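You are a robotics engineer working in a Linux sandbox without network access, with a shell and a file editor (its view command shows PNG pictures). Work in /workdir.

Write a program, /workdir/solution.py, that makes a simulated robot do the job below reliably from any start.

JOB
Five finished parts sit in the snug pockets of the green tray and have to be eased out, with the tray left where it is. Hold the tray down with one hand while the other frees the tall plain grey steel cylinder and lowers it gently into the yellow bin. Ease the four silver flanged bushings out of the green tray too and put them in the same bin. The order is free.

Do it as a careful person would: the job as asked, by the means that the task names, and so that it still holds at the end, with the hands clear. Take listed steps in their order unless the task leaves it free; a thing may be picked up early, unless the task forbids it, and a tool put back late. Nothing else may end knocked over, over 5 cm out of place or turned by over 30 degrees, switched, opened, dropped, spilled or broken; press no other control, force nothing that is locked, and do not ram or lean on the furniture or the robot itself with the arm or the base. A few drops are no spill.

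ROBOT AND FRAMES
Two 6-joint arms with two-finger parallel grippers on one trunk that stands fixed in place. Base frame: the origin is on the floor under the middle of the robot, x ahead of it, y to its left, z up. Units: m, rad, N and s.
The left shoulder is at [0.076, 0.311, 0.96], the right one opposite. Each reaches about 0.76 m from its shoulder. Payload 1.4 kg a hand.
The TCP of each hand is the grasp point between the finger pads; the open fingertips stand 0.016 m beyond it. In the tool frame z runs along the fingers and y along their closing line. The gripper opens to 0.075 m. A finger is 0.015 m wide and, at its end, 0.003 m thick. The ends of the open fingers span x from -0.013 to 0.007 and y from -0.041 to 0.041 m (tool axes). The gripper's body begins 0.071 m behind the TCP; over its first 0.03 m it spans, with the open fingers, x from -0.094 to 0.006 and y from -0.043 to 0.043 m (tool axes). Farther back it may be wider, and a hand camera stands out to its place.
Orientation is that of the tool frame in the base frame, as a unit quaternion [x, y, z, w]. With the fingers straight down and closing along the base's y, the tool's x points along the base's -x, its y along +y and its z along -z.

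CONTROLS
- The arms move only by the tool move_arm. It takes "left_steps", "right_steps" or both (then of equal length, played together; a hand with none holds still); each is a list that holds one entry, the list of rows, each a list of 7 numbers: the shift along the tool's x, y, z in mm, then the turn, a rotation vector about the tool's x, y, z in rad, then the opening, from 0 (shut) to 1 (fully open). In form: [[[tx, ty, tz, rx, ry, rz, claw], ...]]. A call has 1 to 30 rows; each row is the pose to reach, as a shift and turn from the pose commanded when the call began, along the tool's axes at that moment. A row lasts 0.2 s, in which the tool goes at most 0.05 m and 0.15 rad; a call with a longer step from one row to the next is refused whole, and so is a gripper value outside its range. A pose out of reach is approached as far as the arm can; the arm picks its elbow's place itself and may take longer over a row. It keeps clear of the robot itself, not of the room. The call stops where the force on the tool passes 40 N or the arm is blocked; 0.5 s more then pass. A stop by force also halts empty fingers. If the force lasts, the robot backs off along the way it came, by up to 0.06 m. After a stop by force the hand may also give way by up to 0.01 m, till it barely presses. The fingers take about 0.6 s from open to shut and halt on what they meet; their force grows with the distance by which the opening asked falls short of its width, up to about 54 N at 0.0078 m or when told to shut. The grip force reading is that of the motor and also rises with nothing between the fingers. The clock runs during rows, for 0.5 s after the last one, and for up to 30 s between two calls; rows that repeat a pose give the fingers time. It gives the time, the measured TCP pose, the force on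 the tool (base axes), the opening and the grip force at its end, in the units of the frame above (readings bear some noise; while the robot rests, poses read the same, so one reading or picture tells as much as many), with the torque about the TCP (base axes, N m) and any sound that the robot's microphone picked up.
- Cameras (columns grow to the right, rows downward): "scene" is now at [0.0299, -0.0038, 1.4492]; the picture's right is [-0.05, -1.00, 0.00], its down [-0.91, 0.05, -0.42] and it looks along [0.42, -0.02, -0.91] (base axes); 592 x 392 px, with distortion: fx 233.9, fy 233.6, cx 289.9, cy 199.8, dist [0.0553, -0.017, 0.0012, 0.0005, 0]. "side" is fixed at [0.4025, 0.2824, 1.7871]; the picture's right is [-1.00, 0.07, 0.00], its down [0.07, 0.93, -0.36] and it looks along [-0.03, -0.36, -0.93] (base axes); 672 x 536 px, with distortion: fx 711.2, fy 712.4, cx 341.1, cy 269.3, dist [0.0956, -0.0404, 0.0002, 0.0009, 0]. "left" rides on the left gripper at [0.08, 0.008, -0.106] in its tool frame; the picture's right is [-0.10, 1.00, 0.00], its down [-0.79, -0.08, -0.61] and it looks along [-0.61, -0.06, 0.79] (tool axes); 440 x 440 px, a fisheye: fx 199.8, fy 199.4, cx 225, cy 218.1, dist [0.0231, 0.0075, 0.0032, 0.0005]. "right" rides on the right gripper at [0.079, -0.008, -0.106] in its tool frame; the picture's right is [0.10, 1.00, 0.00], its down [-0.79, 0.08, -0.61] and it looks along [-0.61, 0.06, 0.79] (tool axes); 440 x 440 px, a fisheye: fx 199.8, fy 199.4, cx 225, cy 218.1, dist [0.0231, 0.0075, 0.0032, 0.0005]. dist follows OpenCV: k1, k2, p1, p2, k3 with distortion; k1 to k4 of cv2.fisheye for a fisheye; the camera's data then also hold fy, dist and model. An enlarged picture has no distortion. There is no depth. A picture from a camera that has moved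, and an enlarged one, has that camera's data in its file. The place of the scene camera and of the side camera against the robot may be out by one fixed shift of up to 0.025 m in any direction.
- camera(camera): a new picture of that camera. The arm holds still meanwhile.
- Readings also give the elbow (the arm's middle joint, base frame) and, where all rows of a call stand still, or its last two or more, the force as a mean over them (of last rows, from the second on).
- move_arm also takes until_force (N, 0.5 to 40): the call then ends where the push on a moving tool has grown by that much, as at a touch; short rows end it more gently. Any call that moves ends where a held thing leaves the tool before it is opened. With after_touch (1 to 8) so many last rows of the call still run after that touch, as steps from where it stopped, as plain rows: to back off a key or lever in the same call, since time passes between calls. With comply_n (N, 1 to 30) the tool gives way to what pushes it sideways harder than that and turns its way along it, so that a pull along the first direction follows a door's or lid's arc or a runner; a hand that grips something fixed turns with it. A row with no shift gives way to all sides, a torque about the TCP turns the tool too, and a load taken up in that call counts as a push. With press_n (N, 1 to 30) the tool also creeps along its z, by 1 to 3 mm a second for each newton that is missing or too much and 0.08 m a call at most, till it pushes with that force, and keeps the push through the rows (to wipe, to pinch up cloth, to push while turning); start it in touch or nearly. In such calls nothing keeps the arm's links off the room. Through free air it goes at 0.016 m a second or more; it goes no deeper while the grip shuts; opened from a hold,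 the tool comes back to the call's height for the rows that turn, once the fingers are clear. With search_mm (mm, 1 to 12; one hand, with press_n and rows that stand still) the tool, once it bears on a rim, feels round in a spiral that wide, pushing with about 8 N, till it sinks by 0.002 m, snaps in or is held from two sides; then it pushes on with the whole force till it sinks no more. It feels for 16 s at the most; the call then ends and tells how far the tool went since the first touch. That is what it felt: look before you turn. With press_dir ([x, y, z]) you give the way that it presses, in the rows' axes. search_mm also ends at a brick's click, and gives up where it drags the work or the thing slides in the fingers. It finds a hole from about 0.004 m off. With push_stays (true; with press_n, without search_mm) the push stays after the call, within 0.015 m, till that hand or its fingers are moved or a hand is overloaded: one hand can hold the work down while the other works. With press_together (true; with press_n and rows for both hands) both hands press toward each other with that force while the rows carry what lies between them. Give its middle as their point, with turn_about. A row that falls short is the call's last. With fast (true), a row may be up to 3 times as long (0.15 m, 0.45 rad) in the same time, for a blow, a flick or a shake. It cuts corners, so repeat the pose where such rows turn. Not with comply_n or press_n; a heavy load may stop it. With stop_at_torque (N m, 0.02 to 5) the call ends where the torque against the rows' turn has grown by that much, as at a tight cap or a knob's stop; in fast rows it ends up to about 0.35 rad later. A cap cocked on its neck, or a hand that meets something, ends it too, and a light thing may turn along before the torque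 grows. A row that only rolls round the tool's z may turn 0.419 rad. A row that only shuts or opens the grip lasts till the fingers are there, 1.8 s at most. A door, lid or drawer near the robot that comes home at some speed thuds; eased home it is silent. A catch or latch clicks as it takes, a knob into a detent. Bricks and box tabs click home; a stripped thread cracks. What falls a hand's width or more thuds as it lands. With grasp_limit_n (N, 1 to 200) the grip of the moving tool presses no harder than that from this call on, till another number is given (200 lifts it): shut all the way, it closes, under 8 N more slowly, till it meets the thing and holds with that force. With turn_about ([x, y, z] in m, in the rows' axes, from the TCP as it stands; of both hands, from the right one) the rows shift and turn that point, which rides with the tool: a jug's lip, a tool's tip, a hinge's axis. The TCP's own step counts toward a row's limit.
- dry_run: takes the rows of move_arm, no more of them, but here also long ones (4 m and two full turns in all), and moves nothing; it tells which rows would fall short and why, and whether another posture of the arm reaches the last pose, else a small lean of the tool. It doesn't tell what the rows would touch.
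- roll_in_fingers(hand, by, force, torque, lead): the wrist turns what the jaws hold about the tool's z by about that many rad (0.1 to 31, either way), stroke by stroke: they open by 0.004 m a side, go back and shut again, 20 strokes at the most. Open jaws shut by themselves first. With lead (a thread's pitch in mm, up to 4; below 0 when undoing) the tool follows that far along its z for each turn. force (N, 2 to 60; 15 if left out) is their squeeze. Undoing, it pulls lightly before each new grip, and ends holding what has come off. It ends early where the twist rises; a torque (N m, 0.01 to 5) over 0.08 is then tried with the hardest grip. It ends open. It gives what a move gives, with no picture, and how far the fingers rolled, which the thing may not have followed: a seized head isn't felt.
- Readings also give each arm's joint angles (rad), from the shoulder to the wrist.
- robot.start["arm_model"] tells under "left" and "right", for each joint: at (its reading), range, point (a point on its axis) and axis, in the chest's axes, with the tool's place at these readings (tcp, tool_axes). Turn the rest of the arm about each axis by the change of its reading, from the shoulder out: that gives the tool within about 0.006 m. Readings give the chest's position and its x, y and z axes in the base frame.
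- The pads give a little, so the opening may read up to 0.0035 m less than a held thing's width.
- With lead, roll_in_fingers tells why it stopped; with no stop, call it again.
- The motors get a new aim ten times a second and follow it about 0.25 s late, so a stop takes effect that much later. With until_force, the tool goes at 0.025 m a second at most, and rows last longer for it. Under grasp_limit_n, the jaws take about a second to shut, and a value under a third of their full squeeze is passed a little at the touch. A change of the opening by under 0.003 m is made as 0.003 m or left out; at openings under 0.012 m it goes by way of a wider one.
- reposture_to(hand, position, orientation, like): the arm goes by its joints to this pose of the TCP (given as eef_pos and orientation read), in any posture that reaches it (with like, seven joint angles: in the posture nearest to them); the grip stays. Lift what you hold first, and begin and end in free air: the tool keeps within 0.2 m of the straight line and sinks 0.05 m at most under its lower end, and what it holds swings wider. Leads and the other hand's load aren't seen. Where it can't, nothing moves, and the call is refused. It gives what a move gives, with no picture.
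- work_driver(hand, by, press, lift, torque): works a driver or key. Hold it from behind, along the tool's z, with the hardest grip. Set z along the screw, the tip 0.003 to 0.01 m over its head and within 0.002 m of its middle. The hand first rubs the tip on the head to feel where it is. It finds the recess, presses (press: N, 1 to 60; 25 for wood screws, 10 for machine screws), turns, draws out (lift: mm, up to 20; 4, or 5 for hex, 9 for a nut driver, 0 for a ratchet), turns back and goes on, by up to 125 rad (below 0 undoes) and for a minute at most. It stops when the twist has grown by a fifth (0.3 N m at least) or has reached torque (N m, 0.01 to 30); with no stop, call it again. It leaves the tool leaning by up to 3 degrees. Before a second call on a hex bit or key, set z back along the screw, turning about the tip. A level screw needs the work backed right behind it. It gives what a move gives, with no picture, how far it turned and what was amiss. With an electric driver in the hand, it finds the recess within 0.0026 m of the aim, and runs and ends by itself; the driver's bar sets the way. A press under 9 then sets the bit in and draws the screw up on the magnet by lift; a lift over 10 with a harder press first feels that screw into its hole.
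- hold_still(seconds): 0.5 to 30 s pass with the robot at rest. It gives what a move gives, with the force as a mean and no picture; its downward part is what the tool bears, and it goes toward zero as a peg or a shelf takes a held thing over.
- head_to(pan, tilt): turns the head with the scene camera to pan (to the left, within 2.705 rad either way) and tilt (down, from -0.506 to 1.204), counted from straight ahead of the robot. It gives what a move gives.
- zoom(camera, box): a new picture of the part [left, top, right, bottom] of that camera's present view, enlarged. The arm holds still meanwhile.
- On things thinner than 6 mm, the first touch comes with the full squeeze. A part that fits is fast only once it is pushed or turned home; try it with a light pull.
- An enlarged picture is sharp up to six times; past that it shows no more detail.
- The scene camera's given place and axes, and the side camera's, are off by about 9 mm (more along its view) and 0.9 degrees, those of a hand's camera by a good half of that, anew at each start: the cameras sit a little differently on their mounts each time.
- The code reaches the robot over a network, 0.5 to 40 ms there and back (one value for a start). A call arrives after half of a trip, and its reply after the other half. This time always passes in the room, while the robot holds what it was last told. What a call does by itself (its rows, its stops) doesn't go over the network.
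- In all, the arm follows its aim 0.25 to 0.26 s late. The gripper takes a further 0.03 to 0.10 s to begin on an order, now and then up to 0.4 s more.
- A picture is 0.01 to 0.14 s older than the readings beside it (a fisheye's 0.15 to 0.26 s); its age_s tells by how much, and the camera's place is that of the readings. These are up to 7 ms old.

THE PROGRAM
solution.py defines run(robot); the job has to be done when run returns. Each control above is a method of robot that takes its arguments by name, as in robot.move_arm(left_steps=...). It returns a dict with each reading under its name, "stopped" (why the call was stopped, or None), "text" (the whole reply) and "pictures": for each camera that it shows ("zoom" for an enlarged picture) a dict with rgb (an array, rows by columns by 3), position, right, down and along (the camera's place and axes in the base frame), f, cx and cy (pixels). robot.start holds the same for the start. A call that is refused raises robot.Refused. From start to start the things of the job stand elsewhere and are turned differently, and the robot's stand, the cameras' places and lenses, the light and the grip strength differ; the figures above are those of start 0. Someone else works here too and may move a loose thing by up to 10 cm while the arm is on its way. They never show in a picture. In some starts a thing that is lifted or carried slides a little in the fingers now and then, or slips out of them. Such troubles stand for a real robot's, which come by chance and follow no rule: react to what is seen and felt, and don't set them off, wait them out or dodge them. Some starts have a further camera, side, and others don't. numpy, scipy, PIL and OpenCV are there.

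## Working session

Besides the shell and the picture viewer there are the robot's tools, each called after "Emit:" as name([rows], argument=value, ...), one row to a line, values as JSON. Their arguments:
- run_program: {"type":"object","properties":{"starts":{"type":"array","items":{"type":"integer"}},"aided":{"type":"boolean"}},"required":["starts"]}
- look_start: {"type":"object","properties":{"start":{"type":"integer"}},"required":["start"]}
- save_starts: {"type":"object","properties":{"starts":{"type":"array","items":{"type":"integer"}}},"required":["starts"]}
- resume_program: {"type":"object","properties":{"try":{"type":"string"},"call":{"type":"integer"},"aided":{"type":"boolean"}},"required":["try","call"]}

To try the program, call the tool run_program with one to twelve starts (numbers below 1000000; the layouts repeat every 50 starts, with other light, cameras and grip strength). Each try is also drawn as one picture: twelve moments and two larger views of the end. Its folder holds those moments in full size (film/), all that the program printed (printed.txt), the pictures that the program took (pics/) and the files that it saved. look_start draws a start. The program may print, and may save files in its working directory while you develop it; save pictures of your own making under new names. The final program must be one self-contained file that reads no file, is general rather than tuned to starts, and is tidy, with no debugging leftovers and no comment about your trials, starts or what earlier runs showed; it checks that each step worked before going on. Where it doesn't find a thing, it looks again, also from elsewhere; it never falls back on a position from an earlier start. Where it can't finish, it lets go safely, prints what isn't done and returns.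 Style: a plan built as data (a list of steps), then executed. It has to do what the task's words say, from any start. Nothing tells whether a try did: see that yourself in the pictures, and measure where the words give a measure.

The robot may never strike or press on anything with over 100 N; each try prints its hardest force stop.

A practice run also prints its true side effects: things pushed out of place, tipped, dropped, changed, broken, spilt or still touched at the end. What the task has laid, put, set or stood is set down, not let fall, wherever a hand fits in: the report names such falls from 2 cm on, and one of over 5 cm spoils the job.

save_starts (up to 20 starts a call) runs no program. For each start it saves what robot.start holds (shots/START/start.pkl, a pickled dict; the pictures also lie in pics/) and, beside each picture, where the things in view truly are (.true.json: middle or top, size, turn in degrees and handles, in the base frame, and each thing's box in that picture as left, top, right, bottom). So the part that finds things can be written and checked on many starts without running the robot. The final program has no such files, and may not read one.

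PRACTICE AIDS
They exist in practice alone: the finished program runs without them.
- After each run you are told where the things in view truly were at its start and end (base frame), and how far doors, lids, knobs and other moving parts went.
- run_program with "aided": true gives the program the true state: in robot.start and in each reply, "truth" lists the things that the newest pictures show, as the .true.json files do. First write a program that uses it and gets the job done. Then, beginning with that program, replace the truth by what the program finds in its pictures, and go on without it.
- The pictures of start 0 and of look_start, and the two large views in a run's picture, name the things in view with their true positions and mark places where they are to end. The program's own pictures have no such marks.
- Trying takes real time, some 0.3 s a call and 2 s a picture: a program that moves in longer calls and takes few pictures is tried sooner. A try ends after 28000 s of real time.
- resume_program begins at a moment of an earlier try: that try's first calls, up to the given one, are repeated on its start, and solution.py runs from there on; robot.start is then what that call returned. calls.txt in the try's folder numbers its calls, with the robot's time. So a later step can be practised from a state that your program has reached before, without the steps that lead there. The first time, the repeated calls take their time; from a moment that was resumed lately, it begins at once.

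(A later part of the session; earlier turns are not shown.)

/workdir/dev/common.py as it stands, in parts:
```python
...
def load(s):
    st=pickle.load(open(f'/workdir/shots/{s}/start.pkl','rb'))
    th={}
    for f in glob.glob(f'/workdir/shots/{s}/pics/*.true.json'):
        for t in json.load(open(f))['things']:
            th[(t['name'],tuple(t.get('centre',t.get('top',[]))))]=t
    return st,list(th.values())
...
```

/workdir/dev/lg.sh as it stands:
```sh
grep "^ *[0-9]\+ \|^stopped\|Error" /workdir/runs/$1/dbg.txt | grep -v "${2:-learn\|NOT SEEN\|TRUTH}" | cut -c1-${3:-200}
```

Emit:
run_program(starts=[249,300,301,302,303,304,305,306,307,308,309,310])

```text
start 249: the program ran to its end; ended at 519 s after 264 calls; force stops 0; side effects: none; picture: runs/036_start249/film.png
truly, at the start (base frame, m): pocket tray middle [0.57, 0.13, 0.723], turned -90.0 degrees; steel blank middle [0.545, 0.054, 0.749], turned -90.0 degrees; parts bin middle [0.508, -0.296, 0.777], turned -91.0 degrees; flanged bushing middle [0.545, 0.155, 0.732], turned -90.0 degrees; flanged bushing middle [0.595, 0.155, 0.732], turned -90.0 degrees; flanged bushing middle [0.595, 0.105, 0.732], turned -90.0 degrees; flanged bushing middle [0.595, 0.206, 0.732], turned -90.0 degrees
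truly, at the end (base frame, m): pocket tray middle [0.567, 0.13, 0.723], turned -90.0 degrees; steel blank middle [0.574, -0.297, 0.749], turned -168.0 degrees; parts bin middle [0.508, -0.296, 0.777], turned -91.0 degrees; flanged bushing middle [0.452, -0.316, 0.732], turned -151.0 degrees; flanged bushing middle [0.467, -0.255, 0.732], turned -114.0 degrees; flanged bushing middle [0.495, -0.336, 0.732], turned -174.0 degrees; flanged bushing middle [0.523, -0.277, 0.732], turned -133.0 degrees
truly, parts that move: bench scale tare button slides from 0 (shut) to 2 (open) mm: -0 at the start, -0 to -0 on the way, -0 at the end; gauge lifting lever turns from 0 (shut) to 60 (open) degrees: 0 at the start, 0 to 0 on the way, 0 at the end; gauge power button slides from 0 (shut) to 3 (open) mm: -0 at the start, -0 to -0 on the way, -0 at the end; gauge plunger slides from 0 (shut) to 21 (open) mm: -0 at the start, -0 to -0 on the way, -0 at the end
put part 4 of 5 into the bin: the right hand does not see the bin
All five parts are in the bin.

start 300: the program ran to its end; ended at 460 s after 225 calls; force stops 0; side effects: none; picture: runs/036_start300/film.png
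truly, at the start (base frame, m): pocket tray middle [0.485, 0.08, 0.723], turned -90.0 degrees; steel blank middle [0.46, 0.004, 0.749], turned -90.0 degrees; parts bin middle [0.461, -0.185, 0.777], turned -27.0 degrees; flanged bushing middle [0.46, 0.105, 0.732], turned -90.0 degrees; flanged bushing middle [0.51, 0.105, 0.732], turned -90.0 degrees; flanged bushing middle [0.51, 0.055, 0.732], turned -90.0 degrees; flanged bushing middle [0.51, 0.156, 0.732], turned -90.0 degrees; bench scale tare button middle [0.639, -0.365, 0.734], slid to -0.0 (shut 0.0, open 0.002); bench scale middle [0.725, -0.31, 0.724], turned -90.0 degrees
truly, at the end (base frame, m): pocket tray middle [0.486, 0.079, 0.723], turned -90.0 degrees; steel blank middle [0.412, -0.197, 0.749], turned -164.0 degrees; parts bin middle [0.461, -0.185, 0.777], turned -27.0 degrees; flanged bushing middle [0.502, -0.114, 0.732], turned -122.0 degrees; flanged bushing middle [0.5, -0.163, 0.732], turned -121.0 degrees; flanged bushing middle [0.443, -0.143, 0.732], turned -145.0 degrees; flanged bushing middle [0.45, -0.251, 0.732], turned -73.0 degrees
truly, parts that move: bench scale tare button slides from 0 (shut) to 2 (open) mm: -0 at the start, -0 to -0 on the way, -0 at the end; gauge lifting lever turns from 0 (shut) to 60 (open) degrees: 0 at the start, 0 to 0 on the way, 0 at the end; gauge power button slides from 0 (shut) to 3 (open) mm: -0 at the start, -0 to -0 on the way, -0 at the end
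All five parts are in the bin.

start 301: the program ran to its end; ended at 507 s after 234 calls; force stops 0; side effects: none; picture: runs/036_start301/film.png
truly, at the start (base frame, m): pocket tray middle [0.427, 0.08, 0.723], turned -90.0 degrees; steel blank middle [0.402, 0.004, 0.749], turned -90.0 degrees; parts bin middle [0.396, -0.267, 0.777], turned 73.0 degrees; flanged bushing middle [0.402, 0.105, 0.732], turned -90.0 degrees; flanged bushing middle [0.452, 0.105, 0.732], turned -90.0 degrees; flanged bushing middle [0.452, 0.055, 0.732], turned -90.0 degrees; flanged bushing middle [0.452, 0.156, 0.732], turned -90.0 degrees
truly, at the end (base frame, m): pocket tray middle [0.426, 0.08, 0.723], turned -90.0 degrees; steel blank middle [0.324, -0.243, 0.749], turned -70.0 degrees; parts bin middle [0.396, -0.267, 0.777], turned 73.0 degrees; flanged bushing middle [0.477, -0.247, 0.732], turned -178.0 degrees; flanged bushing middle [0.436, -0.276, 0.732], turned 162.0 degrees; flanged bushing middle [0.387, -0.305, 0.732], turned -60.0 degrees; flanged bushing middle [0.474, -0.31, 0.732], turned -147.0 degrees
truly, parts that move: bench scale tare button slides from 0 (shut) to 2 (open) mm: -0 at the start, -0 to -0 on the way, -0 at the end; gauge lifting lever turns from 0 (shut) to 60 (open) degrees: 0 at the start, 0 to 0 on the way, 0 at the end; gauge power button slides from 0 (shut) to 3 (open) mm: -0 at the start, -0 to -0 on the way, -0 at the end; gauge plunger slides from 0 (shut) to 21 (open) mm: -0 at the start, -0 to -0 on the way, -0 at the end
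All five parts are in the bin.

start 302: the program ran to its end; ended at 580 s after 262 calls; force stops 0; side effects: none; picture: runs/036_start302/film.png
truly, at the start (base frame, m): pocket tray middle [0.473, 0.08, 0.723], turned -90.0 degrees; steel blank middle [0.448, 0.004, 0.749], turned -90.0 degrees; parts bin middle [0.451, -0.27, 0.777], turned 32.0 degrees; flanged bushing middle [0.448, 0.105, 0.732], turned -90.0 degrees; flanged bushing middle [0.498, 0.105, 0.732], turned -90.0 degrees; flanged bushing middle [0.498, 0.055, 0.732], turned -90.0 degrees; flanged bushing middle [0.498, 0.156, 0.732], turned -90.0 degrees; bench scale tare button middle [0.639, -0.365, 0.734], slid to -0.0 (shut 0.0, open 0.002); bench scale middle [0.725, -0.31, 0.724], turned -90.0 degrees
truly, at the end (base frame, m): pocket tray middle [0.473, 0.08, 0.723], turned -90.0 degrees; steel blank middle [0.412, -0.203, 0.749], turned -96.0 degrees; parts bin middle [0.451, -0.27, 0.777], turned 32.0 degrees; flanged bushing middle [0.448, -0.333, 0.732], turned -104.0 degrees; flanged bushing middle [0.488, -0.292, 0.732], turned 160.0 degrees; flanged bushing middle [0.419, -0.294, 0.732], turned -96.0 degrees; flanged bushing middle [0.499, -0.343, 0.732], turned 162.0 degrees
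truly, parts that move: bench scale tare button slides from 0 (shut) to 2 (open) mm: -0 at the start, -0 to -0 on the way, -0 at the end; gauge lifting lever turns from 0 (shut) to 60 (open) degrees: 0 at the start, 0 to 0 on the way, 0 at the end; gauge power button slides from 0 (shut) to 3 (open) mm: -0 at the start, -0 to -0 on the way, -0 at the end; gauge plunger slides from 0 (shut) to 21 (open) mm: -0 at the start, -0 to -0 on the way, -0 at the end
put part 2 of 5 into the bin: the flanged bushing slipped out of the right hand
All five parts are in the bin.

start 303: the program ran to its end; ended at 522 s after 255 calls; force stops 0; side effects: none; picture: runs/036_start303/film.png
truly, at the start (base frame, m): pocket tray middle [0.531, 0.03, 0.723], turned -90.0 degrees; steel blank middle [0.506, -0.046, 0.749], turned -90.0 degrees; parts bin middle [0.514, -0.375, 0.777], turned 92.0 degrees; flanged bushing middle [0.506, 0.055, 0.732], turned -90.0 degrees; flanged bushing middle [0.556, 0.055, 0.732], turned -90.0 degrees; flanged bushing middle [0.556, 0.005, 0.732], turned -90.0 degrees; flanged bushing middle [0.556, 0.106, 0.732], turned -90.0 degrees
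truly, at the end (base frame, m): pocket tray middle [0.531, 0.03, 0.723], turned -90.0 degrees; steel blank middle [0.483, -0.338, 0.749], turned -119.0 degrees; parts bin middle [0.514, -0.375, 0.777], turned 92.0 degrees; flanged bushing middle [0.599, -0.414, 0.732], turned 158.0 degrees; flanged bushing middle [0.595, -0.354, 0.732], turned -160.0 degrees; flanged bushing middle [0.549, -0.376, 0.732], turned -131.0 degrees; flanged bushing middle [0.486, -0.396, 0.732], turned -37.0 degrees
truly, parts that move: bench scale tare button slides from 0 (shut) to 2 (open) mm: -0 at the start, -0 to -0 on the way, -0 at the end; gauge lifting lever turns from 0 (shut) to 60 (open) degrees: 0 at the start, 0 to 0 on the way, 0 at the end; gauge power button slides from 0 (shut) to 3 (open) mm: -0 at the start, -0 to -0 on the way, -0 at the end; gauge plunger slides from 0 (shut) to 21 (open) mm: -0 at the start, -0 to -0 on the way, -0 at the end
find the tray, the bin and the parts: the five parts are not all seen in the tray
All five parts are in the bin.

start 304: the program ran to its end; ended at 843 s after 357 calls; force stops 0; side effects: none; picture: runs/036_start304/film.png
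truly, at the start (base frame, m): pocket tray middle [0.57, 0.175, 0.723], turned -90.0 degrees; steel blank middle [0.545, 0.099, 0.749], turned -90.0 degrees; parts bin middle [0.525, -0.176, 0.777], turned -93.0 degrees; flanged bushing middle [0.545, 0.2, 0.732], turned -90.0 degrees; flanged bushing middle [0.595, 0.2, 0.732], turned -90.0 degrees; flanged bushing middle [0.595, 0.15, 0.732], turned -90.0 degrees; flanged bushing middle [0.595, 0.251, 0.732], turned -90.0 degrees; bench scale tare button middle [0.689, -0.315, 0.734], slid to -0.0 (shut 0.0, open 0.002); bench scale middle [0.775, -0.26, 0.724], turned -90.0 degrees
truly, at the end (base frame, m): pocket tray middle [0.569, 0.174, 0.723], turned -90.0 degrees; steel blank middle [0.592, -0.177, 0.749], turned -163.0 degrees; parts bin middle [0.525, -0.176, 0.777], turned -93.0 degrees; flanged bushing middle [0.462, -0.214, 0.732], turned -92.0 degrees; flanged bushing middle [0.544, -0.157, 0.732], turned -90.0 degrees; flanged bushing middle [0.477, -0.13, 0.732], turned -136.0 degrees; flanged bushing middle [0.504, -0.194, 0.732], turned -72.0 degrees
truly, parts that move: bench scale tare button slides from 0 (shut) to 2 (open) mm: -0 at the start, -0 to -0 on the way, -0 at the end; gauge lifting lever turns from 0 (shut) to 60 (open) degrees: 0 at the start, 0 to 0 on the way, 0 at the end; gauge power button slides from 0 (shut) to 3 (open) mm: -0 at the start, -0 to -0 on the way, -0 at the end; gauge plunger slides from 0 (shut) to 21 (open) mm: -0 at the start, -0 to -0 on the way, -0 at the end
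put part 2 of 5 into the bin: the flanged bushing slipped out of the right hand
All five parts are in the bin.

start 305: the program ran to its end; ended at 437 s after 217 calls; force stops 0; side effects: none; picture: runs/036_start305/film.png
truly, at the start (base frame, m): pocket tray middle [0.477, 0.13, 0.723], turned -90.0 degrees; steel blank middle [0.452, 0.054, 0.749], turned -90.0 degrees; parts bin middle [0.464, -0.166, 0.777], turned -72.0 degrees; flanged bushing middle [0.452, 0.155, 0.732], turned -90.0 degrees; flanged bushing middle [0.502, 0.155, 0.732], turned -90.0 degrees; flanged bushing middle [0.502, 0.105, 0.732], turned -90.0 degrees; flanged bushing middle [0.502, 0.206, 0.732], turned -90.0 degrees
truly, at the end (base frame, m): pocket tray middle [0.475, 0.131, 0.723], turned -90.0 degrees; steel blank middle [0.388, -0.191, 0.749], turned -94.0 degrees; parts bin middle [0.464, -0.166, 0.777], turned -72.0 degrees; flanged bushing middle [0.469, -0.186, 0.732], turned -122.0 degrees; flanged bushing middle [0.492, -0.137, 0.732], turned -120.0 degrees; flanged bushing middle [0.431, -0.157, 0.732], turned -139.0 degrees; flanged bushing middle [0.545, -0.138, 0.732], turned -106.0 degrees
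truly, parts that move: bench scale tare button slides from 0 (shut) to 2 (open) mm: -0 at the start, -0 to -0 on the way, -0 at the end; gauge power button slides from 0 (shut) to 3 (open) mm: -0 at the start, -0 to -0 on the way, -0 at the end; gauge lifting lever turns from 0 (shut) to 60 (open) degrees: 0 at the start, 0 to 0 on the way, 0 at the end; gauge plunger slides from 0 (shut) to 21 (open) mm: -0 at the start, -0 to -0 on the way, -0 at the end
All five parts are in the bin.

start 306: the program ran to its end; ended at 700 s after 381 calls; force stops 0; side effects: none; picture: runs/036_start306/film.png
truly, at the start (base frame, m): pocket tray middle [0.57, 0.07, 0.723], turned -90.0 degrees; steel blank middle [0.545, -0.006, 0.749], turned -90.0 degrees; parts bin middle [0.497, -0.228, 0.777], turned 154.0 degrees; flanged bushing middle [0.545, 0.095, 0.732], turned -90.0 degrees; flanged bushing middle [0.595, 0.095, 0.732], turned -90.0 degrees; flanged bushing middle [0.595, 0.045, 0.732], turned -90.0 degrees; flanged bushing middle [0.595, 0.146, 0.732], turned -90.0 degrees
truly, at the end (base frame, m): pocket tray middle [0.568, 0.07, 0.723], turned -90.0 degrees; steel blank middle [0.551, -0.285, 0.742], turned -113.0 degrees; parts bin middle [0.575, -0.282, 0.777], turned 156.0 degrees; flanged bushing middle [0.648, -0.222, 0.735], turned -65.0 degrees; flanged bushing middle [0.59, -0.213, 0.732], turned -74.0 degrees; flanged bushing middle [0.631, -0.264, 0.732], turned -92.0 degrees; flanged bushing middle [0.58, -0.364, 0.732], turned -111.0 degrees
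truly, parts that move: bench scale tare button slides from 0 (shut) to 2 (open) mm: -0 at the start, -0 to -0 on the way, -0 at the end; gauge lifting lever turns from 0 (shut) to 60 (open) degrees: 0 at the start, 0 to 0 on the way, 0 at the end; gauge power button slides from 0 (shut) to 3 (open) mm: -0 at the start, -0 to -0 on the way, -0 at the end; gauge plunger slides from 0 (shut) to 21 (open) mm: -0 at the start, -0 to -0 on the way, -0 at the end
put part 1 of 5 into the bin: the bin is not where it was
put part 1 of 5 into the bin: the steel cylinder slipped out of the right hand
All five parts are in the bin.

start 307: the program ran to its end; ended at 484 s after 230 calls; force stops 0; side effects: none; picture: runs/036_start307/film.png
truly, at the start (base frame, m): pocket tray middle [0.487, 0.08, 0.723], turned -90.0 degrees; steel blank middle [0.462, 0.004, 0.749], turned -90.0 degrees; parts bin middle [0.451, -0.293, 0.777], turned -114.0 degrees; flanged bushing middle [0.462, 0.105, 0.732], turned -90.0 degrees; flanged bushing middle [0.512, 0.105, 0.732], turned -90.0 degrees; flanged bushing middle [0.512, 0.055, 0.732], turned -90.0 degrees; flanged bushing middle [0.512, 0.156, 0.732], turned -90.0 degrees
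truly, at the end (base frame, m): pocket tray middle [0.488, 0.079, 0.723], turned -90.0 degrees; steel blank middle [0.374, -0.259, 0.749], turned -61.0 degrees; parts bin middle [0.451, -0.293, 0.777], turned -114.0 degrees; flanged bushing middle [0.531, -0.325, 0.732], turned 166.0 degrees; flanged bushing middle [0.446, -0.286, 0.732], turned 154.0 degrees; flanged bushing middle [0.461, -0.338, 0.732], turned -72.0 degrees; flanged bushing middle [0.501, -0.272, 0.732], turned -158.0 degrees
truly, parts that move: bench scale tare button slides from 0 (shut) to 2 (open) mm: -0 at the start, -0 to -0 on the way, -0 at the end; gauge lifting lever turns from 0 (shut) to 60 (open) degrees: 0 at the start, 0 to 0 on the way, 0 at the end; gauge power button slides from 0 (shut) to 3 (open) mm: -0 at the start, -0 to -0 on the way, -0 at the end; gauge plunger slides from 0 (shut) to 21 (open) mm: -0 at the start, -0 to -0 on the way, -0 at the end
All five parts are in the bin.

start 308: the program ran to its end; ended at 555 s after 269 calls; force stops 0; side effects: none; picture: runs/036_start308/film.png
truly, at the start (base frame, m): pocket tray middle [0.47, 0.1, 0.723], turned -90.0 degrees; steel blank middle [0.445, 0.024, 0.749], turned -90.0 degrees; parts bin middle [0.414, -0.249, 0.777], turned 104.0 degrees; flanged bushing middle [0.445, 0.125, 0.732], turned -90.0 degrees; flanged bushing middle [0.495, 0.125, 0.732], turned -90.0 degrees; flanged bushing middle [0.495, 0.075, 0.732], turned -90.0 degrees; flanged bushing middle [0.495, 0.176, 0.732], turned -90.0 degrees
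truly, at the end (base frame, m): pocket tray middle [0.471, 0.098, 0.723], turned -90.0 degrees; steel blank middle [0.374, -0.217, 0.749], turned -106.0 degrees; parts bin middle [0.414, -0.249, 0.777], turned 104.0 degrees; flanged bushing middle [0.511, -0.268, 0.732], turned 172.0 degrees; flanged bushing middle [0.496, -0.209, 0.732], turned -154.0 degrees; flanged bushing middle [0.451, -0.241, 0.732], turned -116.0 degrees; flanged bushing middle [0.394, -0.293, 0.732], turned -40.0 degrees
truly, parts that move: bench scale tare button slides from 0 (shut) to 2 (open) mm: -0 at the start, -0 to -0 on the way, -0 at the end; gauge lifting lever turns from 0 (shut) to 60 (open) degrees: 0 at the start, 0 to 0 on the way, 0 at the end; gauge power button slides from 0 (shut) to 3 (open) mm: -0 at the start, -0 to -0 on the way, -0 at the end; gauge plunger slides from 0 (shut) to 21 (open) mm: -0 at the start, -0 to -0 on the way, -0 at the end
All five parts are in the bin.

start 309: the program ran to its end; ended at 413 s after 215 calls; force stops 0; side effects: none; picture: runs/036_start309/film.png
truly, at the start (base frame, m): pocket tray middle [0.57, 0.026, 0.723], turned -90.0 degrees; steel blank middle [0.545, -0.05, 0.749], turned -90.0 degrees; parts bin middle [0.522, -0.364, 0.777], turned -100.0 degrees; flanged bushing middle [0.545, 0.051, 0.732], turned -90.0 degrees; flanged bushing middle [0.595, 0.051, 0.732], turned -90.0 degrees; flanged bushing middle [0.595, 0.001, 0.732], turned -90.0 degrees; flanged bushing middle [0.595, 0.102, 0.732], turned -90.0 degrees
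truly, at the end (base frame, m): pocket tray middle [0.568, 0.026, 0.723], turned -91.0 degrees; steel blank middle [0.443, -0.35, 0.749], turned -118.0 degrees; parts bin middle [0.522, -0.364, 0.777], turned -100.0 degrees; flanged bushing middle [0.515, -0.383, 0.732], turned -135.0 degrees; flanged bushing middle [0.559, -0.352, 0.732], turned -145.0 degrees; flanged bushing middle [0.499, -0.338, 0.732], turned -155.0 degrees; flanged bushing middle [0.602, -0.379, 0.732], turned -122.0 degrees
truly, parts that move: bench scale tare button slides from 0 (shut) to 2 (open) mm: -0 at the start, -0 to -0 on the way, -0 at the end; gauge lifting lever turns from 0 (shut) to 60 (open) degrees: 0 at the start, 0 to 0 on the way, 0 at the end; gauge power button slides from 0 (shut) to 3 (open) mm: -0 at the start, -0 to -0 on the way, -0 at the end; gauge plunger slides from 0 (shut) to 21 (open) mm: -0 at the start, -0 to -0 on the way, -0 at the end
All five parts are in the bin.

start 310: the program ran to its end; ended at 701 s after 340 calls; force stops 0; side effects: none; picture: runs/036_start310/film.png
truly, at the start (base frame, m): pocket tray middle [0.57, 0.245, 0.723], turned -90.0 degrees; steel blank middle [0.545, 0.169, 0.749], turned -90.0 degrees; parts bin middle [0.491, -0.125, 0.777], turned 23.0 degrees; flanged bushing middle [0.545, 0.27, 0.732], turned -90.0 degrees; flanged bushing middle [0.595, 0.27, 0.732], turned -90.0 degrees; flanged bushing middle [0.595, 0.22, 0.732], turned -90.0 degrees; flanged bushing middle [0.595, 0.321, 0.732], turned -90.0 degrees; bench scale tare button middle [0.689, -0.315, 0.734], slid to -0.0 (shut 0.0, open 0.002); bench scale middle [0.775, -0.26, 0.724], turned -90.0 degrees
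truly, at the end (base frame, m): pocket tray middle [0.567, 0.242, 0.723], turned -91.0 degrees; steel blank middle [0.492, -0.057, 0.749], turned -22.0 degrees; parts bin middle [0.491, -0.125, 0.777], turned 23.0 degrees; flanged bushing middle [0.468, -0.156, 0.732], turned -111.0 degrees; flanged bushing middle [0.499, -0.191, 0.732], turned -90.0 degrees; flanged bushing middle [0.512, -0.119, 0.732], turned -41.0 degrees; flanged bushing middle [0.547, -0.155, 0.732], turned -91.0 degrees
truly, parts that move: bench scale tare button slides from 0 (shut) to 2 (open) mm: -0 at the start, -0 to -0 on the way, -0 at the end; gauge lifting lever turns from 0 (shut) to 60 (open) degrees: 0 at the start, 0 to 0 on the way, 0 at the end; gauge power button slides from 0 (shut) to 3 (open) mm: -0 at the start, -0 to -0 on the way, -0 at the end; gauge plunger slides from 0 (shut) to 21 (open) mm: -0 at the start, -0 to -0 on the way, -0 at the end
put part 1 of 5 into the bin: the right arm stopped short: stopped in row 23 (right hand): the arm was blocked; the commanded pose is now the measured one
All five parts are in the bin.
```

```bash
cd /workdir/dev; echo == 310; bash lg.sh 036_start310 "learn\|NOT SEEN" 230 | grep -B22 -A14 -m1 "!!"; echo; echo == 306; bash lg.sh 036_start306 "learn\|NOT SEEN\|refine" 230 | head -60
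```

```text
== 310
 13  travel left t 15.7 err [-1.   0.4  0.3] gap 0.0749
 16  travel left t 20.8 err [1.6 0.8 5. ] gap 0.0749
 19  travel left t 28.5 err [ 0.1 -0.5  0.4] gap 0.0749
 21  travel right t 36.6 err [-1.8 -1.1  0. ] gap 0.0749
 24  travel right t 41.4 err [0.6 0.  6. ] gap 0.0749
 26  travel right t 45.6 err [-1.5 -0.6 -2.1] gap 0.0749
 28  travel right t 50.8 err [-0.3 -0.3  0.3] gap 0.0749
 30 ROUTE steel cylinder tray | left tray [75.8 25.2  4. ] tilt 25 side 0 cost 2.2 | right tray [-75.8  25.2   4. ] tilt 55 side 0 cost 8.6 | right bin [20.5 62.7  4. ] tilt 55 side 0 cost 2.1 5.2s
 32  travel left t 62.7 err [-1.1  2.  -0.5] gap 0.0
 35   slide left z 80.2 err [-0.6  1.6  1.5] defl [ -4.   9. -11.   8.   1.   2.] F [3.6, -0.4, -0.9] gap 0.0
 36   slide left z 40.2 err [-2.4  0.6 -0.6] defl [-1.  3. -8.  0. -0. -2.] F [-4.0, 0.3, 0.7] gap 0.0
 38   slide left z 40.2 err [-1.9  0.7  0.1] defl [ -2.   6. -11.   3.   2.  -3.] F [-3.9, 0.1, 1.2] gap 0.0
 39   slide left z 20.2 err [-1.   1.1  1.8] defl [ -3.   3.   3. -12.   4.  -2.] F [3.6, 1.5, -1.3] gap 0.0
 44  travel right t 84.4 err [1.6 0.2 5.1] gap 0.0601
 47   slide right z 113.9 err [ -1.5  -4.9 -13. ] defl [  3. -18.   0. -11.  -0.   0.] F [-5.7, -8.0, -0.6] gap 0.0601
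 48   slide right z 86.9 err [ 0.4 -1.4 -1.3] defl [  2.   3. -12.  10.   1.   1.] F [-4.7, -4.5, 0.2] gap 0.0601
 50   slide right z 48.9 err [0.4 0.2 2.7] defl [ 1.  5.  1. -5. -4.  0.] F [0.4, 0.4, -0.1] gap 0.0601
 51   slide right z 48.9 err [ 0.1 -0.1  0.2] defl [ 1.  1. -0. -1. -2.  0.] F [0.3, 0.4, 0.0] gap 0.0601
 53 !! t: 99.5
stopped in row 23 (right hand): the arm was blocked; the commanded pose is now the measured one
 55 SETBACK the right arm stopped short: stopped in row 23 (right hand): the arm was blocked; the commanded pose is now the measured one
 57   slide right z 113.9 err [ -1.4  -1.3 -10.5] defl [  1. -51. -38. -85. -32.  -3.] F [6.8, 10.1, -7.6] gap 0.0442
 60  travel right t 121.7 err [1.3 0.1 0.6] gap 0.0442
 63   slide right z 193.9 err [ 2.5 -1.   0.3] defl [  1. -47. -19. -78.  71.   8.] F [-1.1, 0.5, -7.4] gap 0.0442
 64   slide right z 128.9 err [ 0.9 -0.2 -0.9] defl [ -1. -44. -27. -69.  70.   5.] F [-5.8, -0.8, -7.4] gap 0.0442
 66   slide right z 76.9 err [0.7 0.2 0.1] defl [ -2. -41. -27. -68.  73.   1.] F [6.4, 1.0, -9.2] gap 0.0442
 68   slide right z 62.9 err [-0.6 -0.8 -0.9] defl [  1. -43. -26. -78.  67.   4.] F [-2.1, -0.2, -8.4] gap 0.0442
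 69   slide right z 52.9 err [ 0.3 -0.3  0.5] defl [ -0. -40. -26. -73.  68.   0.] F [-2.7, 0.1, -6.1] gap 0.0442
 70   slide right z 48.9 err [ 2.1 -1.3  1.5] defl [  3. -40. -23. -71.  66.  -3.] F [-0.4, -0.1, -4.8] gap 0.0442
 71   slide right z 44.9 err [1.5 0.3 1.7] defl [ -1. -38. -27. -66.  67.  -1.] F [-0.4, 0.1, -6.7] gap 0.0442
 72   slide right z 40.9 err [3.4 1.1 5. ] defl [ -0. -33. -25. -62.  64.  -4.] F [0.7, 0.3, -5.3] gap 0.0442
 72   TOUCH -3.0
 77   slide right z 193.9 err [-0.4 -0.9 -3.3] defl [ 2. -6. -3.  1. -1.  3.] F [0.2, 0.3, -0.5] gap 0.0601

== 306
 14  travel left t 16.5 err [-0.4  0.5  1.2] gap 0.0751
 17  travel left t 21.8 err [-0.6  1.5 -4.3] gap 0.0751
 20  travel left t 29.3 err [ 0.8 -0.1  0.5] gap 0.0751
 22  travel right t 36.6 err [-1.6  0.  -0.3] gap 0.0751
 25  travel right t 40.7 err [ 0.7 -0.2 -1.4] gap 0.0751
 27  travel right t 45.2 err [-0.8  0.3  0.2] gap 0.0751
 29 ROUTE steel cylinder tray | left tray [75.8 25.2  4. ] tilt 15 side -11 cost 2.5 | right tray [-75.8  25.2   4. ] tilt 30 side 0 cost 0.9 | right bin [ 0.  30.1  4. ] tilt 30 side 0 cost 4.7 4.5s
 32  travel left t 57.8 err [-0.7  0.3  1.9] gap 0.0
 35   slide left z 80.1 err [0.4 0.6 2.5] defl [-2.  4.  1. -4.  2. -1.] F [-4.5, 1.1, -0.1] gap 0.0
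 36   slide left z 40.1 err [-0.6  1.5  0.2] defl [-2.  4. -7.  3. -1. -1.] F [-2.6, 1.1, 0.6] gap 0.0
 38   slide left z 40.1 err [0.5 1.1 1.8] defl [-2.  2.  3. -6. -2. -1.] F [2.4, -1.8, -0.3] gap 0.0
 39   slide left z 20.1 err [-0.2  1.2  0.2] defl [-1.  2. -4.  1. -2. -1.] F [-0.5, 0.9, -0.5] gap 0.0
 45 SETBACK the bin is not where it was
 48  travel right t 84.9 err [ 0.4 -0.9  0.7] gap 0.0598
 51   slide left z 80.1 err [-1.8 -0.4 -3.4] defl [ 1. -7. -0. -2.  1.  1.] F [5.5, -1.4, -1.4] gap 0.0
 53  travel left t 97.9 err [-0.9 -1.6 -0.1] gap 0.0
 59  travel left t 106.8 err [1.1 1.  2. ] gap 0.0
 61  travel left t 110.4 err [ 0.4  0.1 -0.2] gap 0.0
 64  travel left t 119.1 err [-0.2 -0.2  0.5] gap 0.0
 66  travel right t 126.4 err [ 0.1 -0.6  0.9] gap 0.0598
 68  travel right t 130.1 err [-0.2  1.1  0.1] gap 0.0598
 70  travel right t 134.8 err [0.2 0.2 0.5] gap 0.0598
 72 ROUTE steel cylinder tray | left tray [75.8 25.2  4. ] tilt 15 side -11 cost 2.5 | right tray [-75.8  25.2   4. ] tilt 30 side 0 cost 1.0 | right bin [ 0.  -2.5  4. ] tilt 30 side 0 cost 8.6 3.3s
 74  travel left t 145.1 err [ 0.4 -0.4  1.2] gap 0.0
 77   slide left z 80.1 err [1.  0.4 0.4] defl [-1.  1. -0.  3.  0.  2.] F [3.9, -0.8, -0.8] gap 0.0
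 78   slide left z 40.1 err [-0.1  0.4  0.1] defl [-1.  2. -4.  3. -0.  1.] F [-5.5, 1.5, 0.1] gap 0.0
 80   slide left z 20.1 err [-0.7  0.6 -0. ] defl [-2.  1. -2. -1.  3. -3.] F [-5.8, 1.9, 0.8] gap 0.0
 87  travel right t 164.2 err [-0.3  0.3  2. ] gap 0.0598
 91   slide right z 116.4 err [1.1 0.2 1.3] defl [-0. -2.  8. -4.  4. -0.] F [2.2, 1.2, -0.6] gap 0.0598
 92   slide right z 89.4 err [0.8 0.6 0.7] defl [-0. -3.  8. -4.  1.  1.] F [5.0, 2.9, -0.4] gap 0.0598
 94   slide right z 51.4 err [-0.   0.5  2.6] defl [-1.  6. -2. -1.  2. -0.] F [-2.7, -2.2, 0.8] gap 0.0598
 95   slide right z 51.4 err [0.4 0.6 2.7] defl [-1.  4.  2. -3.  2. -0.] F [-3.0, -2.6, 0.8] gap 0.0598
 97 !! t: 177.4
stopped in row 17 (right hand): the held thing left the tool; the commanded pose is now the measured one
 99 SETBACK the steel cylinder slipped out of the right hand
101   slide right z 139.1 err [-0.1  0.1 -0. ] defl [-0.  0. -0.  0.  0. -0.] F [-0.8, -0.5, -0.7] gap 0.0
103  travel right t 189.4 err [ 1.2  0.  -0.3] gap 0.0
106   slide left z 80.1 err [-1.   0.9 -4.1] defl [ -1. -11.   5.  -4.   0.  -3.] F [8.4, -2.0, -0.8] gap 0.0
108  travel left t 202.4 err [ 0.6 -0.8  0.2] gap 0.0
113  travel left t 214.2 err [ 1.4 -0.4  2.2] gap 0.0748
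117  travel left t 221.8 err [ 0.2 -0.4 -0.1] gap 0.0748
120  travel right t 229.8 err [-0.7 -0.2  0.2] gap 0.0745
124  travel right t 237.5 err [0.9 0.5 0.1] gap 0.0745
124 FOUND steel cylinder tray [560.8  10.3 751.5] [-66.7  16.4  35. ] tilt 75 tray [576.7  77.1 716.6]
125 ROUTE steel cylinder tray | left tray [75.8 25.2  4. ] tilt 15 side -11 cost 2.5 | right tray [-63.   11.7  13.3] tilt 20 side -0 cost 1.9 | right bin [20.5 13.8  4. ] tilt 20 side 0 cost 3.1 3.8s
128  travel left t 260.4 err [-0.3 -0.4  1. ] gap 0.0
131   slide left z 80.1 err [0.3 0.2 0.5] defl [-2. -1.  3. -3.  6. -2.] F [0.0, 0.3, -0.1] gap 0.0
132   slide left z 40.1 err [-1.   0.3  1.1] defl [-1.  6. -7.  1.  3. -1.] F [-5.1, 1.9, 1.1] gap 0.0
134   slide left z 20.1 err [-0.7  1.3  0.2] defl [-2.  1. -0. -4.  0. -1.] F [-4.2, 0.8, 0.9] gap 0.0
143  travel right t 281.1 err [0.2 0.1 1.6] gap 0.0636
148   slide right z 106.7 err [0.3 0.5 0.9] defl [-0.  2. -0.  2. -1. -1.] F [4.8, 3.2, 0.4] gap 0.0636
149   slide right z 81.7 err [-0.9  0.6  1.1] defl [-2.  6. -8.  5.  0. -3.] F [2.3, 1.5, 0.2] gap 0.0636
151   slide right z 41.7 err [-0.9 -1.   1.1] defl [  1.   9. -15.   7.  -0.  -0.] F [3.2, 1.4, -0.8] gap 0.0636
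152   slide right z 41.7 err [ 0.9 -0.   1.8] defl [ 1.  2.  3. -2. -0.  0.] F [-1.2, -1.7, -0.3] gap 0.0636
154   slide right z 106.7 err [-2.4 -1.7 -6.9] defl [  1. -56. -30. -71.   5.   1.] F [7.8, 4.1, -7.7] gap 0.0445
159  travel right t 309.2 err [-3.9 -0.2 -1.5] gap 0.0445
162   slide right z 179.4 err [-3.   0.4 -0.5] defl [ -0. -43. -26. -27.  -8.   6.] F [4.1, 0.0, -6.7] gap 0.0445
163   slide right z 114.4 err [-3.4  0.3 -2.7] defl [  0. -45. -29. -23.  -9.   2.] F [9.2, 1.0, -6.6] gap 0.0445
165   slide right z 114.4 err [-2.1  0.7 -0.1] defl [ -1. -45. -20. -31.  -5.  -1.] F [-2.7, 0.0, -7.2] gap 0.0445
166   slide right z 62.4 err [-2.1  1.  -1.7] defl [ -1. -50. -16. -30.  -6.  -2.] F [5.7, 0.1, -7.2] gap 0.0445
```

View /workdir/runs/036_start310/film.png

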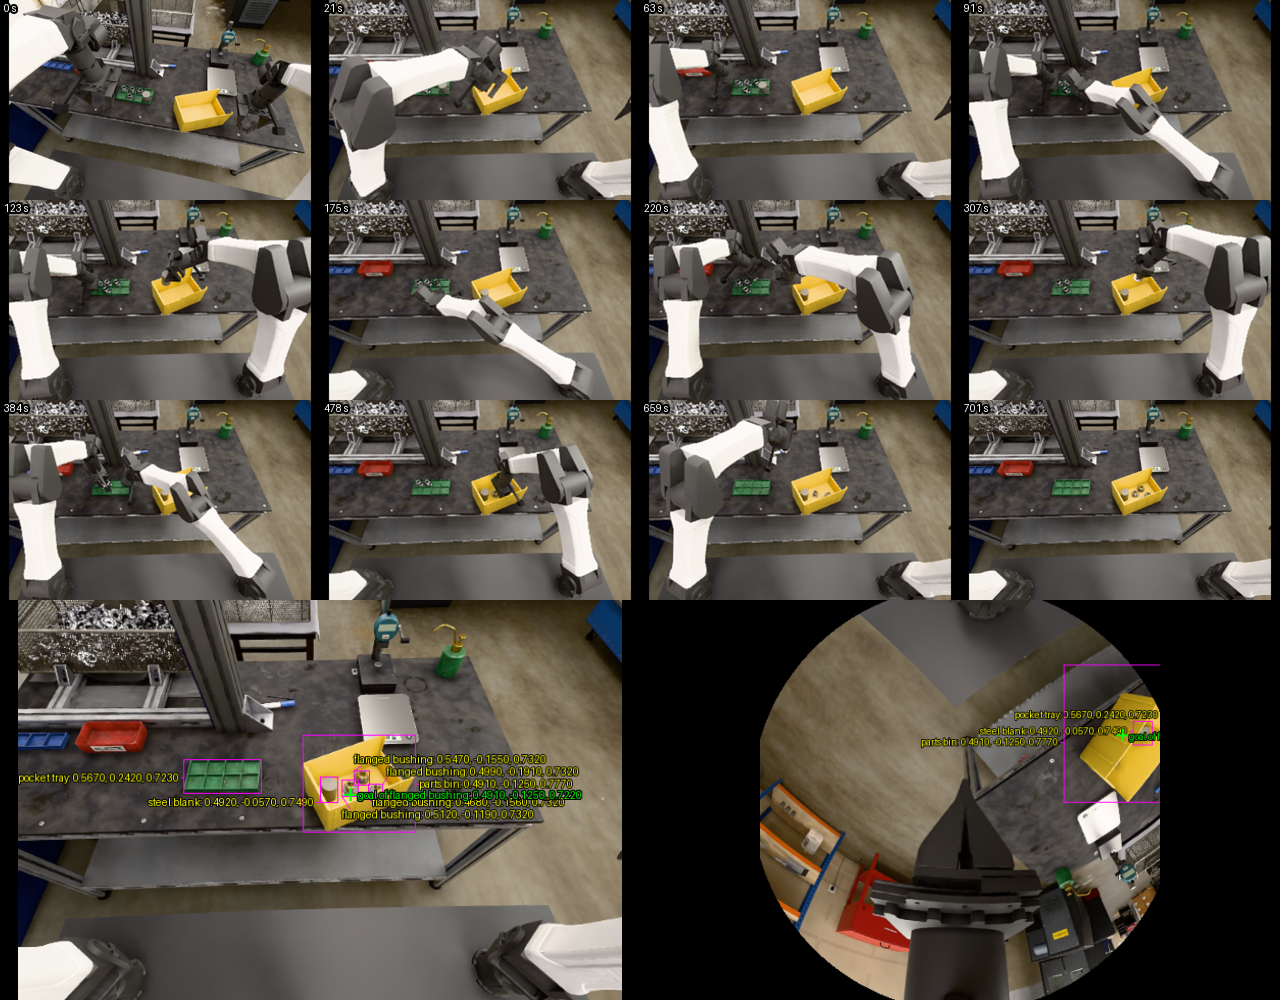

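```bash
cd /workdir/dev; python - <<'EOF'
import pickle, numpy as np
s,C=pickle.load(open('/workdir/runs/036_start310/log.pkl','rb'))
for i in range(50,58):
    c,_,k,r=C[i]
    st=k.get('right_steps')
    print(i+1,c,len(st[0]) if st else '',np.round(st[0][-1],3) if st else '',{x:r.get('right_'+x) for x in ('eef_pos','contact_force','finger_gap','joint angles')})
EOF
echo == 303; grep -v "slide\|TRUTH" /workdir/runs/036_start303/dbg.txt | head -42 | cut -c1-170; echo == 249; grep -B14 -A12 "SETBACK" /workdir/runs/036_start249/dbg.txt | cut -c1-200; cat v.py | head -40
```

```text
51 move_arm 3 [ 0.  -0.   0.   0.   0.  -0.   0.8] {'eef_pos': [0.5345, 0.1769, 0.7763], 'contact_force': [0.3, 0.4, 0.0], 'finger_gap': 0.0601, 'joint angles': [0.883, 1.312, 0.0, 0.813, 0.112, 2.068, 0.412]}
52 move_arm 3 [-0.  0. -0.  0. -0. -0.  0.] {'eef_pos': [0.5343, 0.1773, 0.7762], 'contact_force': [0.2, 0.4, -0.1], 'finger_gap': 0.0442, 'joint angles': [0.883, 1.312, 0.0, 0.813, 0.112, 2.066, 0.414]}
53 move_arm 23 [-1.15852e+02  1.70280e+01 -4.85430e+01 -4.20000e-02 -1.55000e-01
  9.10000e-02  0.00000e+00] {'eef_pos': [0.5152, 0.1593, 0.7913], 'contact_force': [1.3, 2.3, -4.4], 'finger_gap': 0.0442, 'joint angles': [0.881, 1.237, 0.0, 0.815, 0.328, 2.042, 0.415]}
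54 reposture_to   {'eef_pos': [0.5152, 0.1593, 0.7913], 'contact_force': [1.5, 1.4, -4.4], 'finger_gap': 0.0442, 'joint angles': [0.881, 1.237, 0.0, 0.815, 0.328, 2.042, 0.415]}
55 reposture_to   {'eef_pos': [0.5164, 0.1614, 0.7914], 'contact_force': [-2.5, -3.9, -4.1], 'finger_gap': 0.0442, 'joint angles': [0.883, 1.237, 0.0, 0.824, 0.304, 2.044, 0.415]}
56 move_arm   {'eef_pos': [0.5166, 0.1612, 0.7915], 'contact_force': [-0.2, 1.7, -5.8], 'finger_gap': 0.0442, 'joint angles': [0.883, 1.237, 0.0, 0.824, 0.304, 2.044, 0.415]}
57 move_arm 17 [-4.1808e+01  2.5550e+00 -2.6914e+01 -6.0000e-03 -1.4000e-02  8.0000e-03
  0.0000e+00] {'eef_pos': [0.515, 0.1596, 0.8294], 'contact_force': [6.8, 10.1, -7.6], 'finger_gap': 0.0442, 'joint angles': [0.881, 1.18, 0.0, 0.778, 0.419, 2.039, 0.415]}
58 zoom   {'eef_pos': None, 'contact_force': None, 'finger_gap': None, 'joint angles': None}
== 303
 11    learn scene tray True 155 0.78 news [-9.1 -2.3 -5. ] left [-3.3 -0.1 -0.2] thing [-2.1  6.7  0.3]
 12    learn scene bin True 153 0.96 news [-6.  -5.5 11.6] left [-8.3 -1.9  7.1] thing [-3.9 -2.6 -0.3]
 14  travel left t 15.9 err [-1.2  0.6 -0.5] gap 0.0751
 16    NOT SEEN left tray
 17  travel left t 19.3 err [-0.7  0.4 -1.6] gap 0.0751
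 18    NOT SEEN left tray
 19  travel left t 22.9 err [ 0.2 -0.   0.7] gap 0.0751
 20    NOT SEEN left tray
 21  travel left t 27.4 err [1.  1.  1.5] gap 0.0751
 22    learn left bin True 156 1.00 news [-21.6 -15.8  -2.6] left [-0.7  0.5  0.2] thing [-11.6  21.3   0.3]
 24  travel left t 36.6 err [0.3 0.3 0.2] gap 0.0751
 26  travel right t 43.2 err [ 0.5 -0.1  1.1] gap 0.0751
 28    NOT SEEN right tray
 29  travel right t 47.1 err [ 0.6 -0.3 -0.4] gap 0.0751
 30    NOT SEEN right tray
 31  travel right t 51.2 err [-0.1 -0.5  0.2] gap 0.0751
 32    NOT SEEN right tray
 33  travel right t 56.6 err [-1.4  0.6 -2.6] gap 0.0751
 34    learn right bin True 138 0.99 news [-1.4 -0.5 -1.1] left [-1.7 -0.3  0.5] thing [-6.2  1.6 -0.9]
 35  travel right t 60.5 err [ 0.2  0.5 -0.5] gap 0.0751
 35 SETBACK the five parts are not all seen in the tray
 38    learn scene tray True 160 0.81 news [-5.   3.5 -4.6] left [-1.6  0.6 -0.7] thing [3.  3.8 0.3]
 39    learn scene bin True 150 0.94 news [-5.3 -4.4 10.4] left [-8.2 -0.9  6.3] thing [-3.3 -2.9 -0.3]
 41  travel left t 69.1 err [-2.6  0.7 -2.4] gap 0.0751
 42    NOT SEEN left tray
 43  travel left t 72.8 err [0.7 0.5 0.9] gap 0.0751
 44    learn left tray True 138 0.70 news [-2.8  1.3  0.6] left [-0.2  0.1  0.2] thing [ 2.   4.1 -0.2]
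 45  travel left t 77.7 err [-0.6  0.3  1.4] gap 0.0751
 46    learn left bin True 152 0.99 news [ 0.7  3.7 -2.6] left [-0.   0.6 -0.6] thing [ 1.6 -1.5  0.1]
 48  travel left t 87.1 err [-0.   0.5 -0.3] gap 0.0751
 50  travel right t 94.0 err [-0.6 -0.5 -0.1] gap 0.0751
 51    learn right tray True 97 0.82 news [-2.  -7.5 -2.1] left [ 0.2 -0.7  0.8] thing [-4.2 -1.8  0.2]
 52  travel right t 98.2 err [1.  0.6 0. ] gap 0.0751
 53    learn right bin True 137 0.99 news [1.5 1.4 2.7] left [-1.4  0.3  0.5] thing [ 0.5 -0.8 -0.3]
 54  travel right t 102.0 err [-0.7  0.2  0.8] gap 0.0751
 55    learn scene tray True 132 0.80 news [-11.1   5.1  -7.7] left [-11.    4.6  -7. ] thing [ 0. -0.  0.]
 55    learn scene bin True 149 0.94 news [-7.9 -2.8  7.5] left [-7.8 -2.1  6.8] thing [-0.1 -0.  -0. ]
 56    learn scene tray True 134 0.82 news [-10.4   6.2  -8.6] left [-10.3   5.6  -8. ] thing [ 0. -0.  0.]
 56    learn scene bin True 156 0.98 news [-6.7 -1.3  6.5] left [-6.8 -0.9  6. ] thing [-0.  -0.1 -0. ]
 56 ROUTE steel cylinder tray | left tray [75.8 25.2  4. ] tilt 25 side 0 cost 2.4 | right tray [-75.8  25.2   4. ] tilt 0 side 0 cost 1.1 | right bin [41.  30.1  4. ] ti
 59  travel left t 117.4 err [0.9 0.5 1.1] gap 0.0
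 60    learn scene tray True 124 0.80 news [-7.5  5.  -7.4] left [-7.5  4.7 -7. ] thing [-0. -0.  0.]
== 249
153    learn scene bin True 85 0.93 news [ 1.8 -1.9  1.1] left [ 1.8 -1.8  1.1] thing [0. 0. 0.]
154    learn right tray True 111 0.96 news [-1.9 -0.4 -1.7] left [ 0. -0. -0.] thing [ 0.  0. -0.]
155   slide right z 94.9 err [-0.2 -2.2 -5.4] defl [ 3. -5. -6.  3. -2. -2.] F [0.5, 0.1, -0.6] gap 0.0372
156   slide right z 52.9 err [ 0.2 -0.9  1.8] defl [ 1.  5. -2. -6.  1.  3.] F [-0.6, -0.2, 0.8] gap 0.0372
157    learn right tray True 116 0.94 news [-0.1 -0.4  0.3] left [-0. -0.  0.] thing [-0.1  0.1 -0. ]
158   slide right z 29.9 err [ 0.  -1.2  1.1] defl [  2.   8. -10.   1.  -3.   4.] F [-5.4, -4.7, -1.2] gap 0.0372
159   slide right z 29.9 err [1.9 0.6 6.1] defl [ 1.  8.  3. -4.  1.  2.] F [-2.1, -2.5, 0.4] gap 0.0372
161   slide right z 94.9 err [-0.4 -1.8 -9.1] defl [  2. -25.   0. -19.  -2.   4.] F [6.7, 6.5, -2.6] gap 0.0269
162    learn scene tray True 117 0.95 news [-15.5  -4.3  -5.1] left [-13.4  -2.7  -5.2] thing [-0.8 -0.3 -0.1]
162    learn scene bin True 88 0.89 news [ 0.6 -1.6  0.8] left [ 0.6 -1.6  0.8] thing [0. 0. 0.]
164  travel right t 330.6 err [-1.3 -1.4 -2.5] gap 0.0269
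165    learn scene tray True 186 0.98 news [-9.9  2.3 -7.5] left [-8.7  2.7 -7.4] thing [-0.2 -0.1 -0. ]
165    learn scene bin True 96 0.81 news [ 4.5 -1.8  1.4] left [ 4.5 -1.8  1.3] thing [ 0. -0. -0.]
166    NOT SEEN right bin
166 SETBACK the right hand does not see the bin
168    learn scene tray True 186 0.98 news [-9.1  2.9 -8.1] left [-8.6  3.  -7.9] thing [-0.1 -0.  -0. ]
168    learn scene bin True 98 0.83 news [ 4.4 -2.   1.4] left [ 4.4 -2.   1.3] thing [ 0. -0. -0.]
169  travel right t 340.0 err [-0.4  0.3 -0.3] gap 0.0269
170    learn scene tray True 186 0.98 news [-7.3  3.2 -7.4] left [-7.   3.2 -7.3] thing [-0.1 -0.   0. ]
170    learn scene bin True 90 0.86 news [ 5.4 -0.1  3.1] left [ 5.4 -0.2  3. ] thing [ 0. -0. -0.]
171    learn right bin True 78 1.00 news [-0.1  2.1  0.8] left [ 0.5 -0.   0.1] thing [-0.  0. -0.]
172   slide right z 183.4 err [-0.5 -0.9 -1.7] defl [  2.  -8.  -4. -12.   8.   2.] F [0.5, -0.2, -1.3] gap 0.0269
173   slide right z 118.4 err [-0.7 -0.1 -1.5] defl [  1.  -9.  -3. -12.   7.   2.] F [-2.0, 0.3, -1.6] gap 0.0269
174    learn right bin True 82 0.88 news [-0.7  0.4 -0.1] left [-0.5  0.  -0.1] thing [0. 0. 0.]
175   slide right z 66.4 err [-0.3  0.  -0.7] defl [  0.  -7.   0. -15.   7.   1.] F [0.8, -0.7, -1.7] gap 0.0269
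176    learn right bin True 63 0.95 news [ 1.5 -1.1 -1. ] left [ 0.3 -0.1 -0.1] thing [ 0.1  0.  -0. ]
177   slide right z 52.4 err [-2.7  0.3 -2.1] defl [ -1.  -7.  -5. -17.   8.   1.] F [-1.4, 1.0, -0.9] gap 0.0269
# usage: v.py RUN filter-expression [cols] : overlays of observe() calls
from common import *
import sys,time
exec(open('../src/core.py').read())
np.set_printoptions(precision=1,suppress=True,linewidth=200)
def draw(pic,name,CT,S=1):
    im=cv2.resize(pic.data['rgb'],None,fx=S,fy=S,interpolation=cv2.INTER_CUBIC)
    e=LOOKS[name].edges(pic,CT,3)[0]; u=pic.pixels(carry(CT,e.points)); m=((u-e.targets)*e.normals).sum(1); v=pic.shows(carry(CT,e.points))
    for a,w,mm,vv in zip(u.clip(-999,9999),e.weights,m,v): cv2.circle(im,tuple(int(x) for x in ((a+.5)*S-.5)*16),18,(0,0,255) if not vv else (0,255,255) if w>.3 and abs(mm)<.9 else (255,0,0),-1,cv2.LINE_AA,4)
    return im
def runlog(run):
    d=glob.glob(f'/workdir/runs/{run}')[0]
    return pickle.load(open(d+'/log.pkl','rb'))[1],pickle.load(open(d+'/seen.pkl','rb'))
def pic_of(calls,n,screens=None):
    c,_,k,r=calls[n-1]; p=Picture(k['camera'],list(r['pictures'].values())[0])
    if screens is not None: p.screens=np.c_[screens[0],screens[1]] if isinstance(screens,tuple) else screens
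    return p
if __name__=='__main__':
    calls,seen=runlog(sys.argv[1]); ims=[]
    for e in seen:
        p=pic_of(calls,e['call'],e['screens'])
        if eval(sys.argv[2],dict(e,cam=p.camera)):
            try: im=draw(p,e['name'],e['after'])
            except Exception: im=p.data['rgb']
            ims.append(label(im,f"{e['call']} {p.camera} {e['ok']}"))
    save('a',grid(ims[:12],int(sys.argv[3]) if len(sys.argv)>3 else 4))
def draw_part(pic,cam,kind,m,a,im=None,col=(255,0,255)):
    im=pic.data['rgb'].copy() if im is None else im
    px,w=part_template(pic,kind,carry(inv(cam),np.array([m])),np.array([a])@cam[:3,:3])
    for u,ww in zip(px[0].clip(-999,9999),w[0]):
        if abs(ww[:2]).sum()>0: cv2.circle(im,tuple(int(x) for x in u*16),10,col,-1,cv2.LINE_AA,4)
    return im
```

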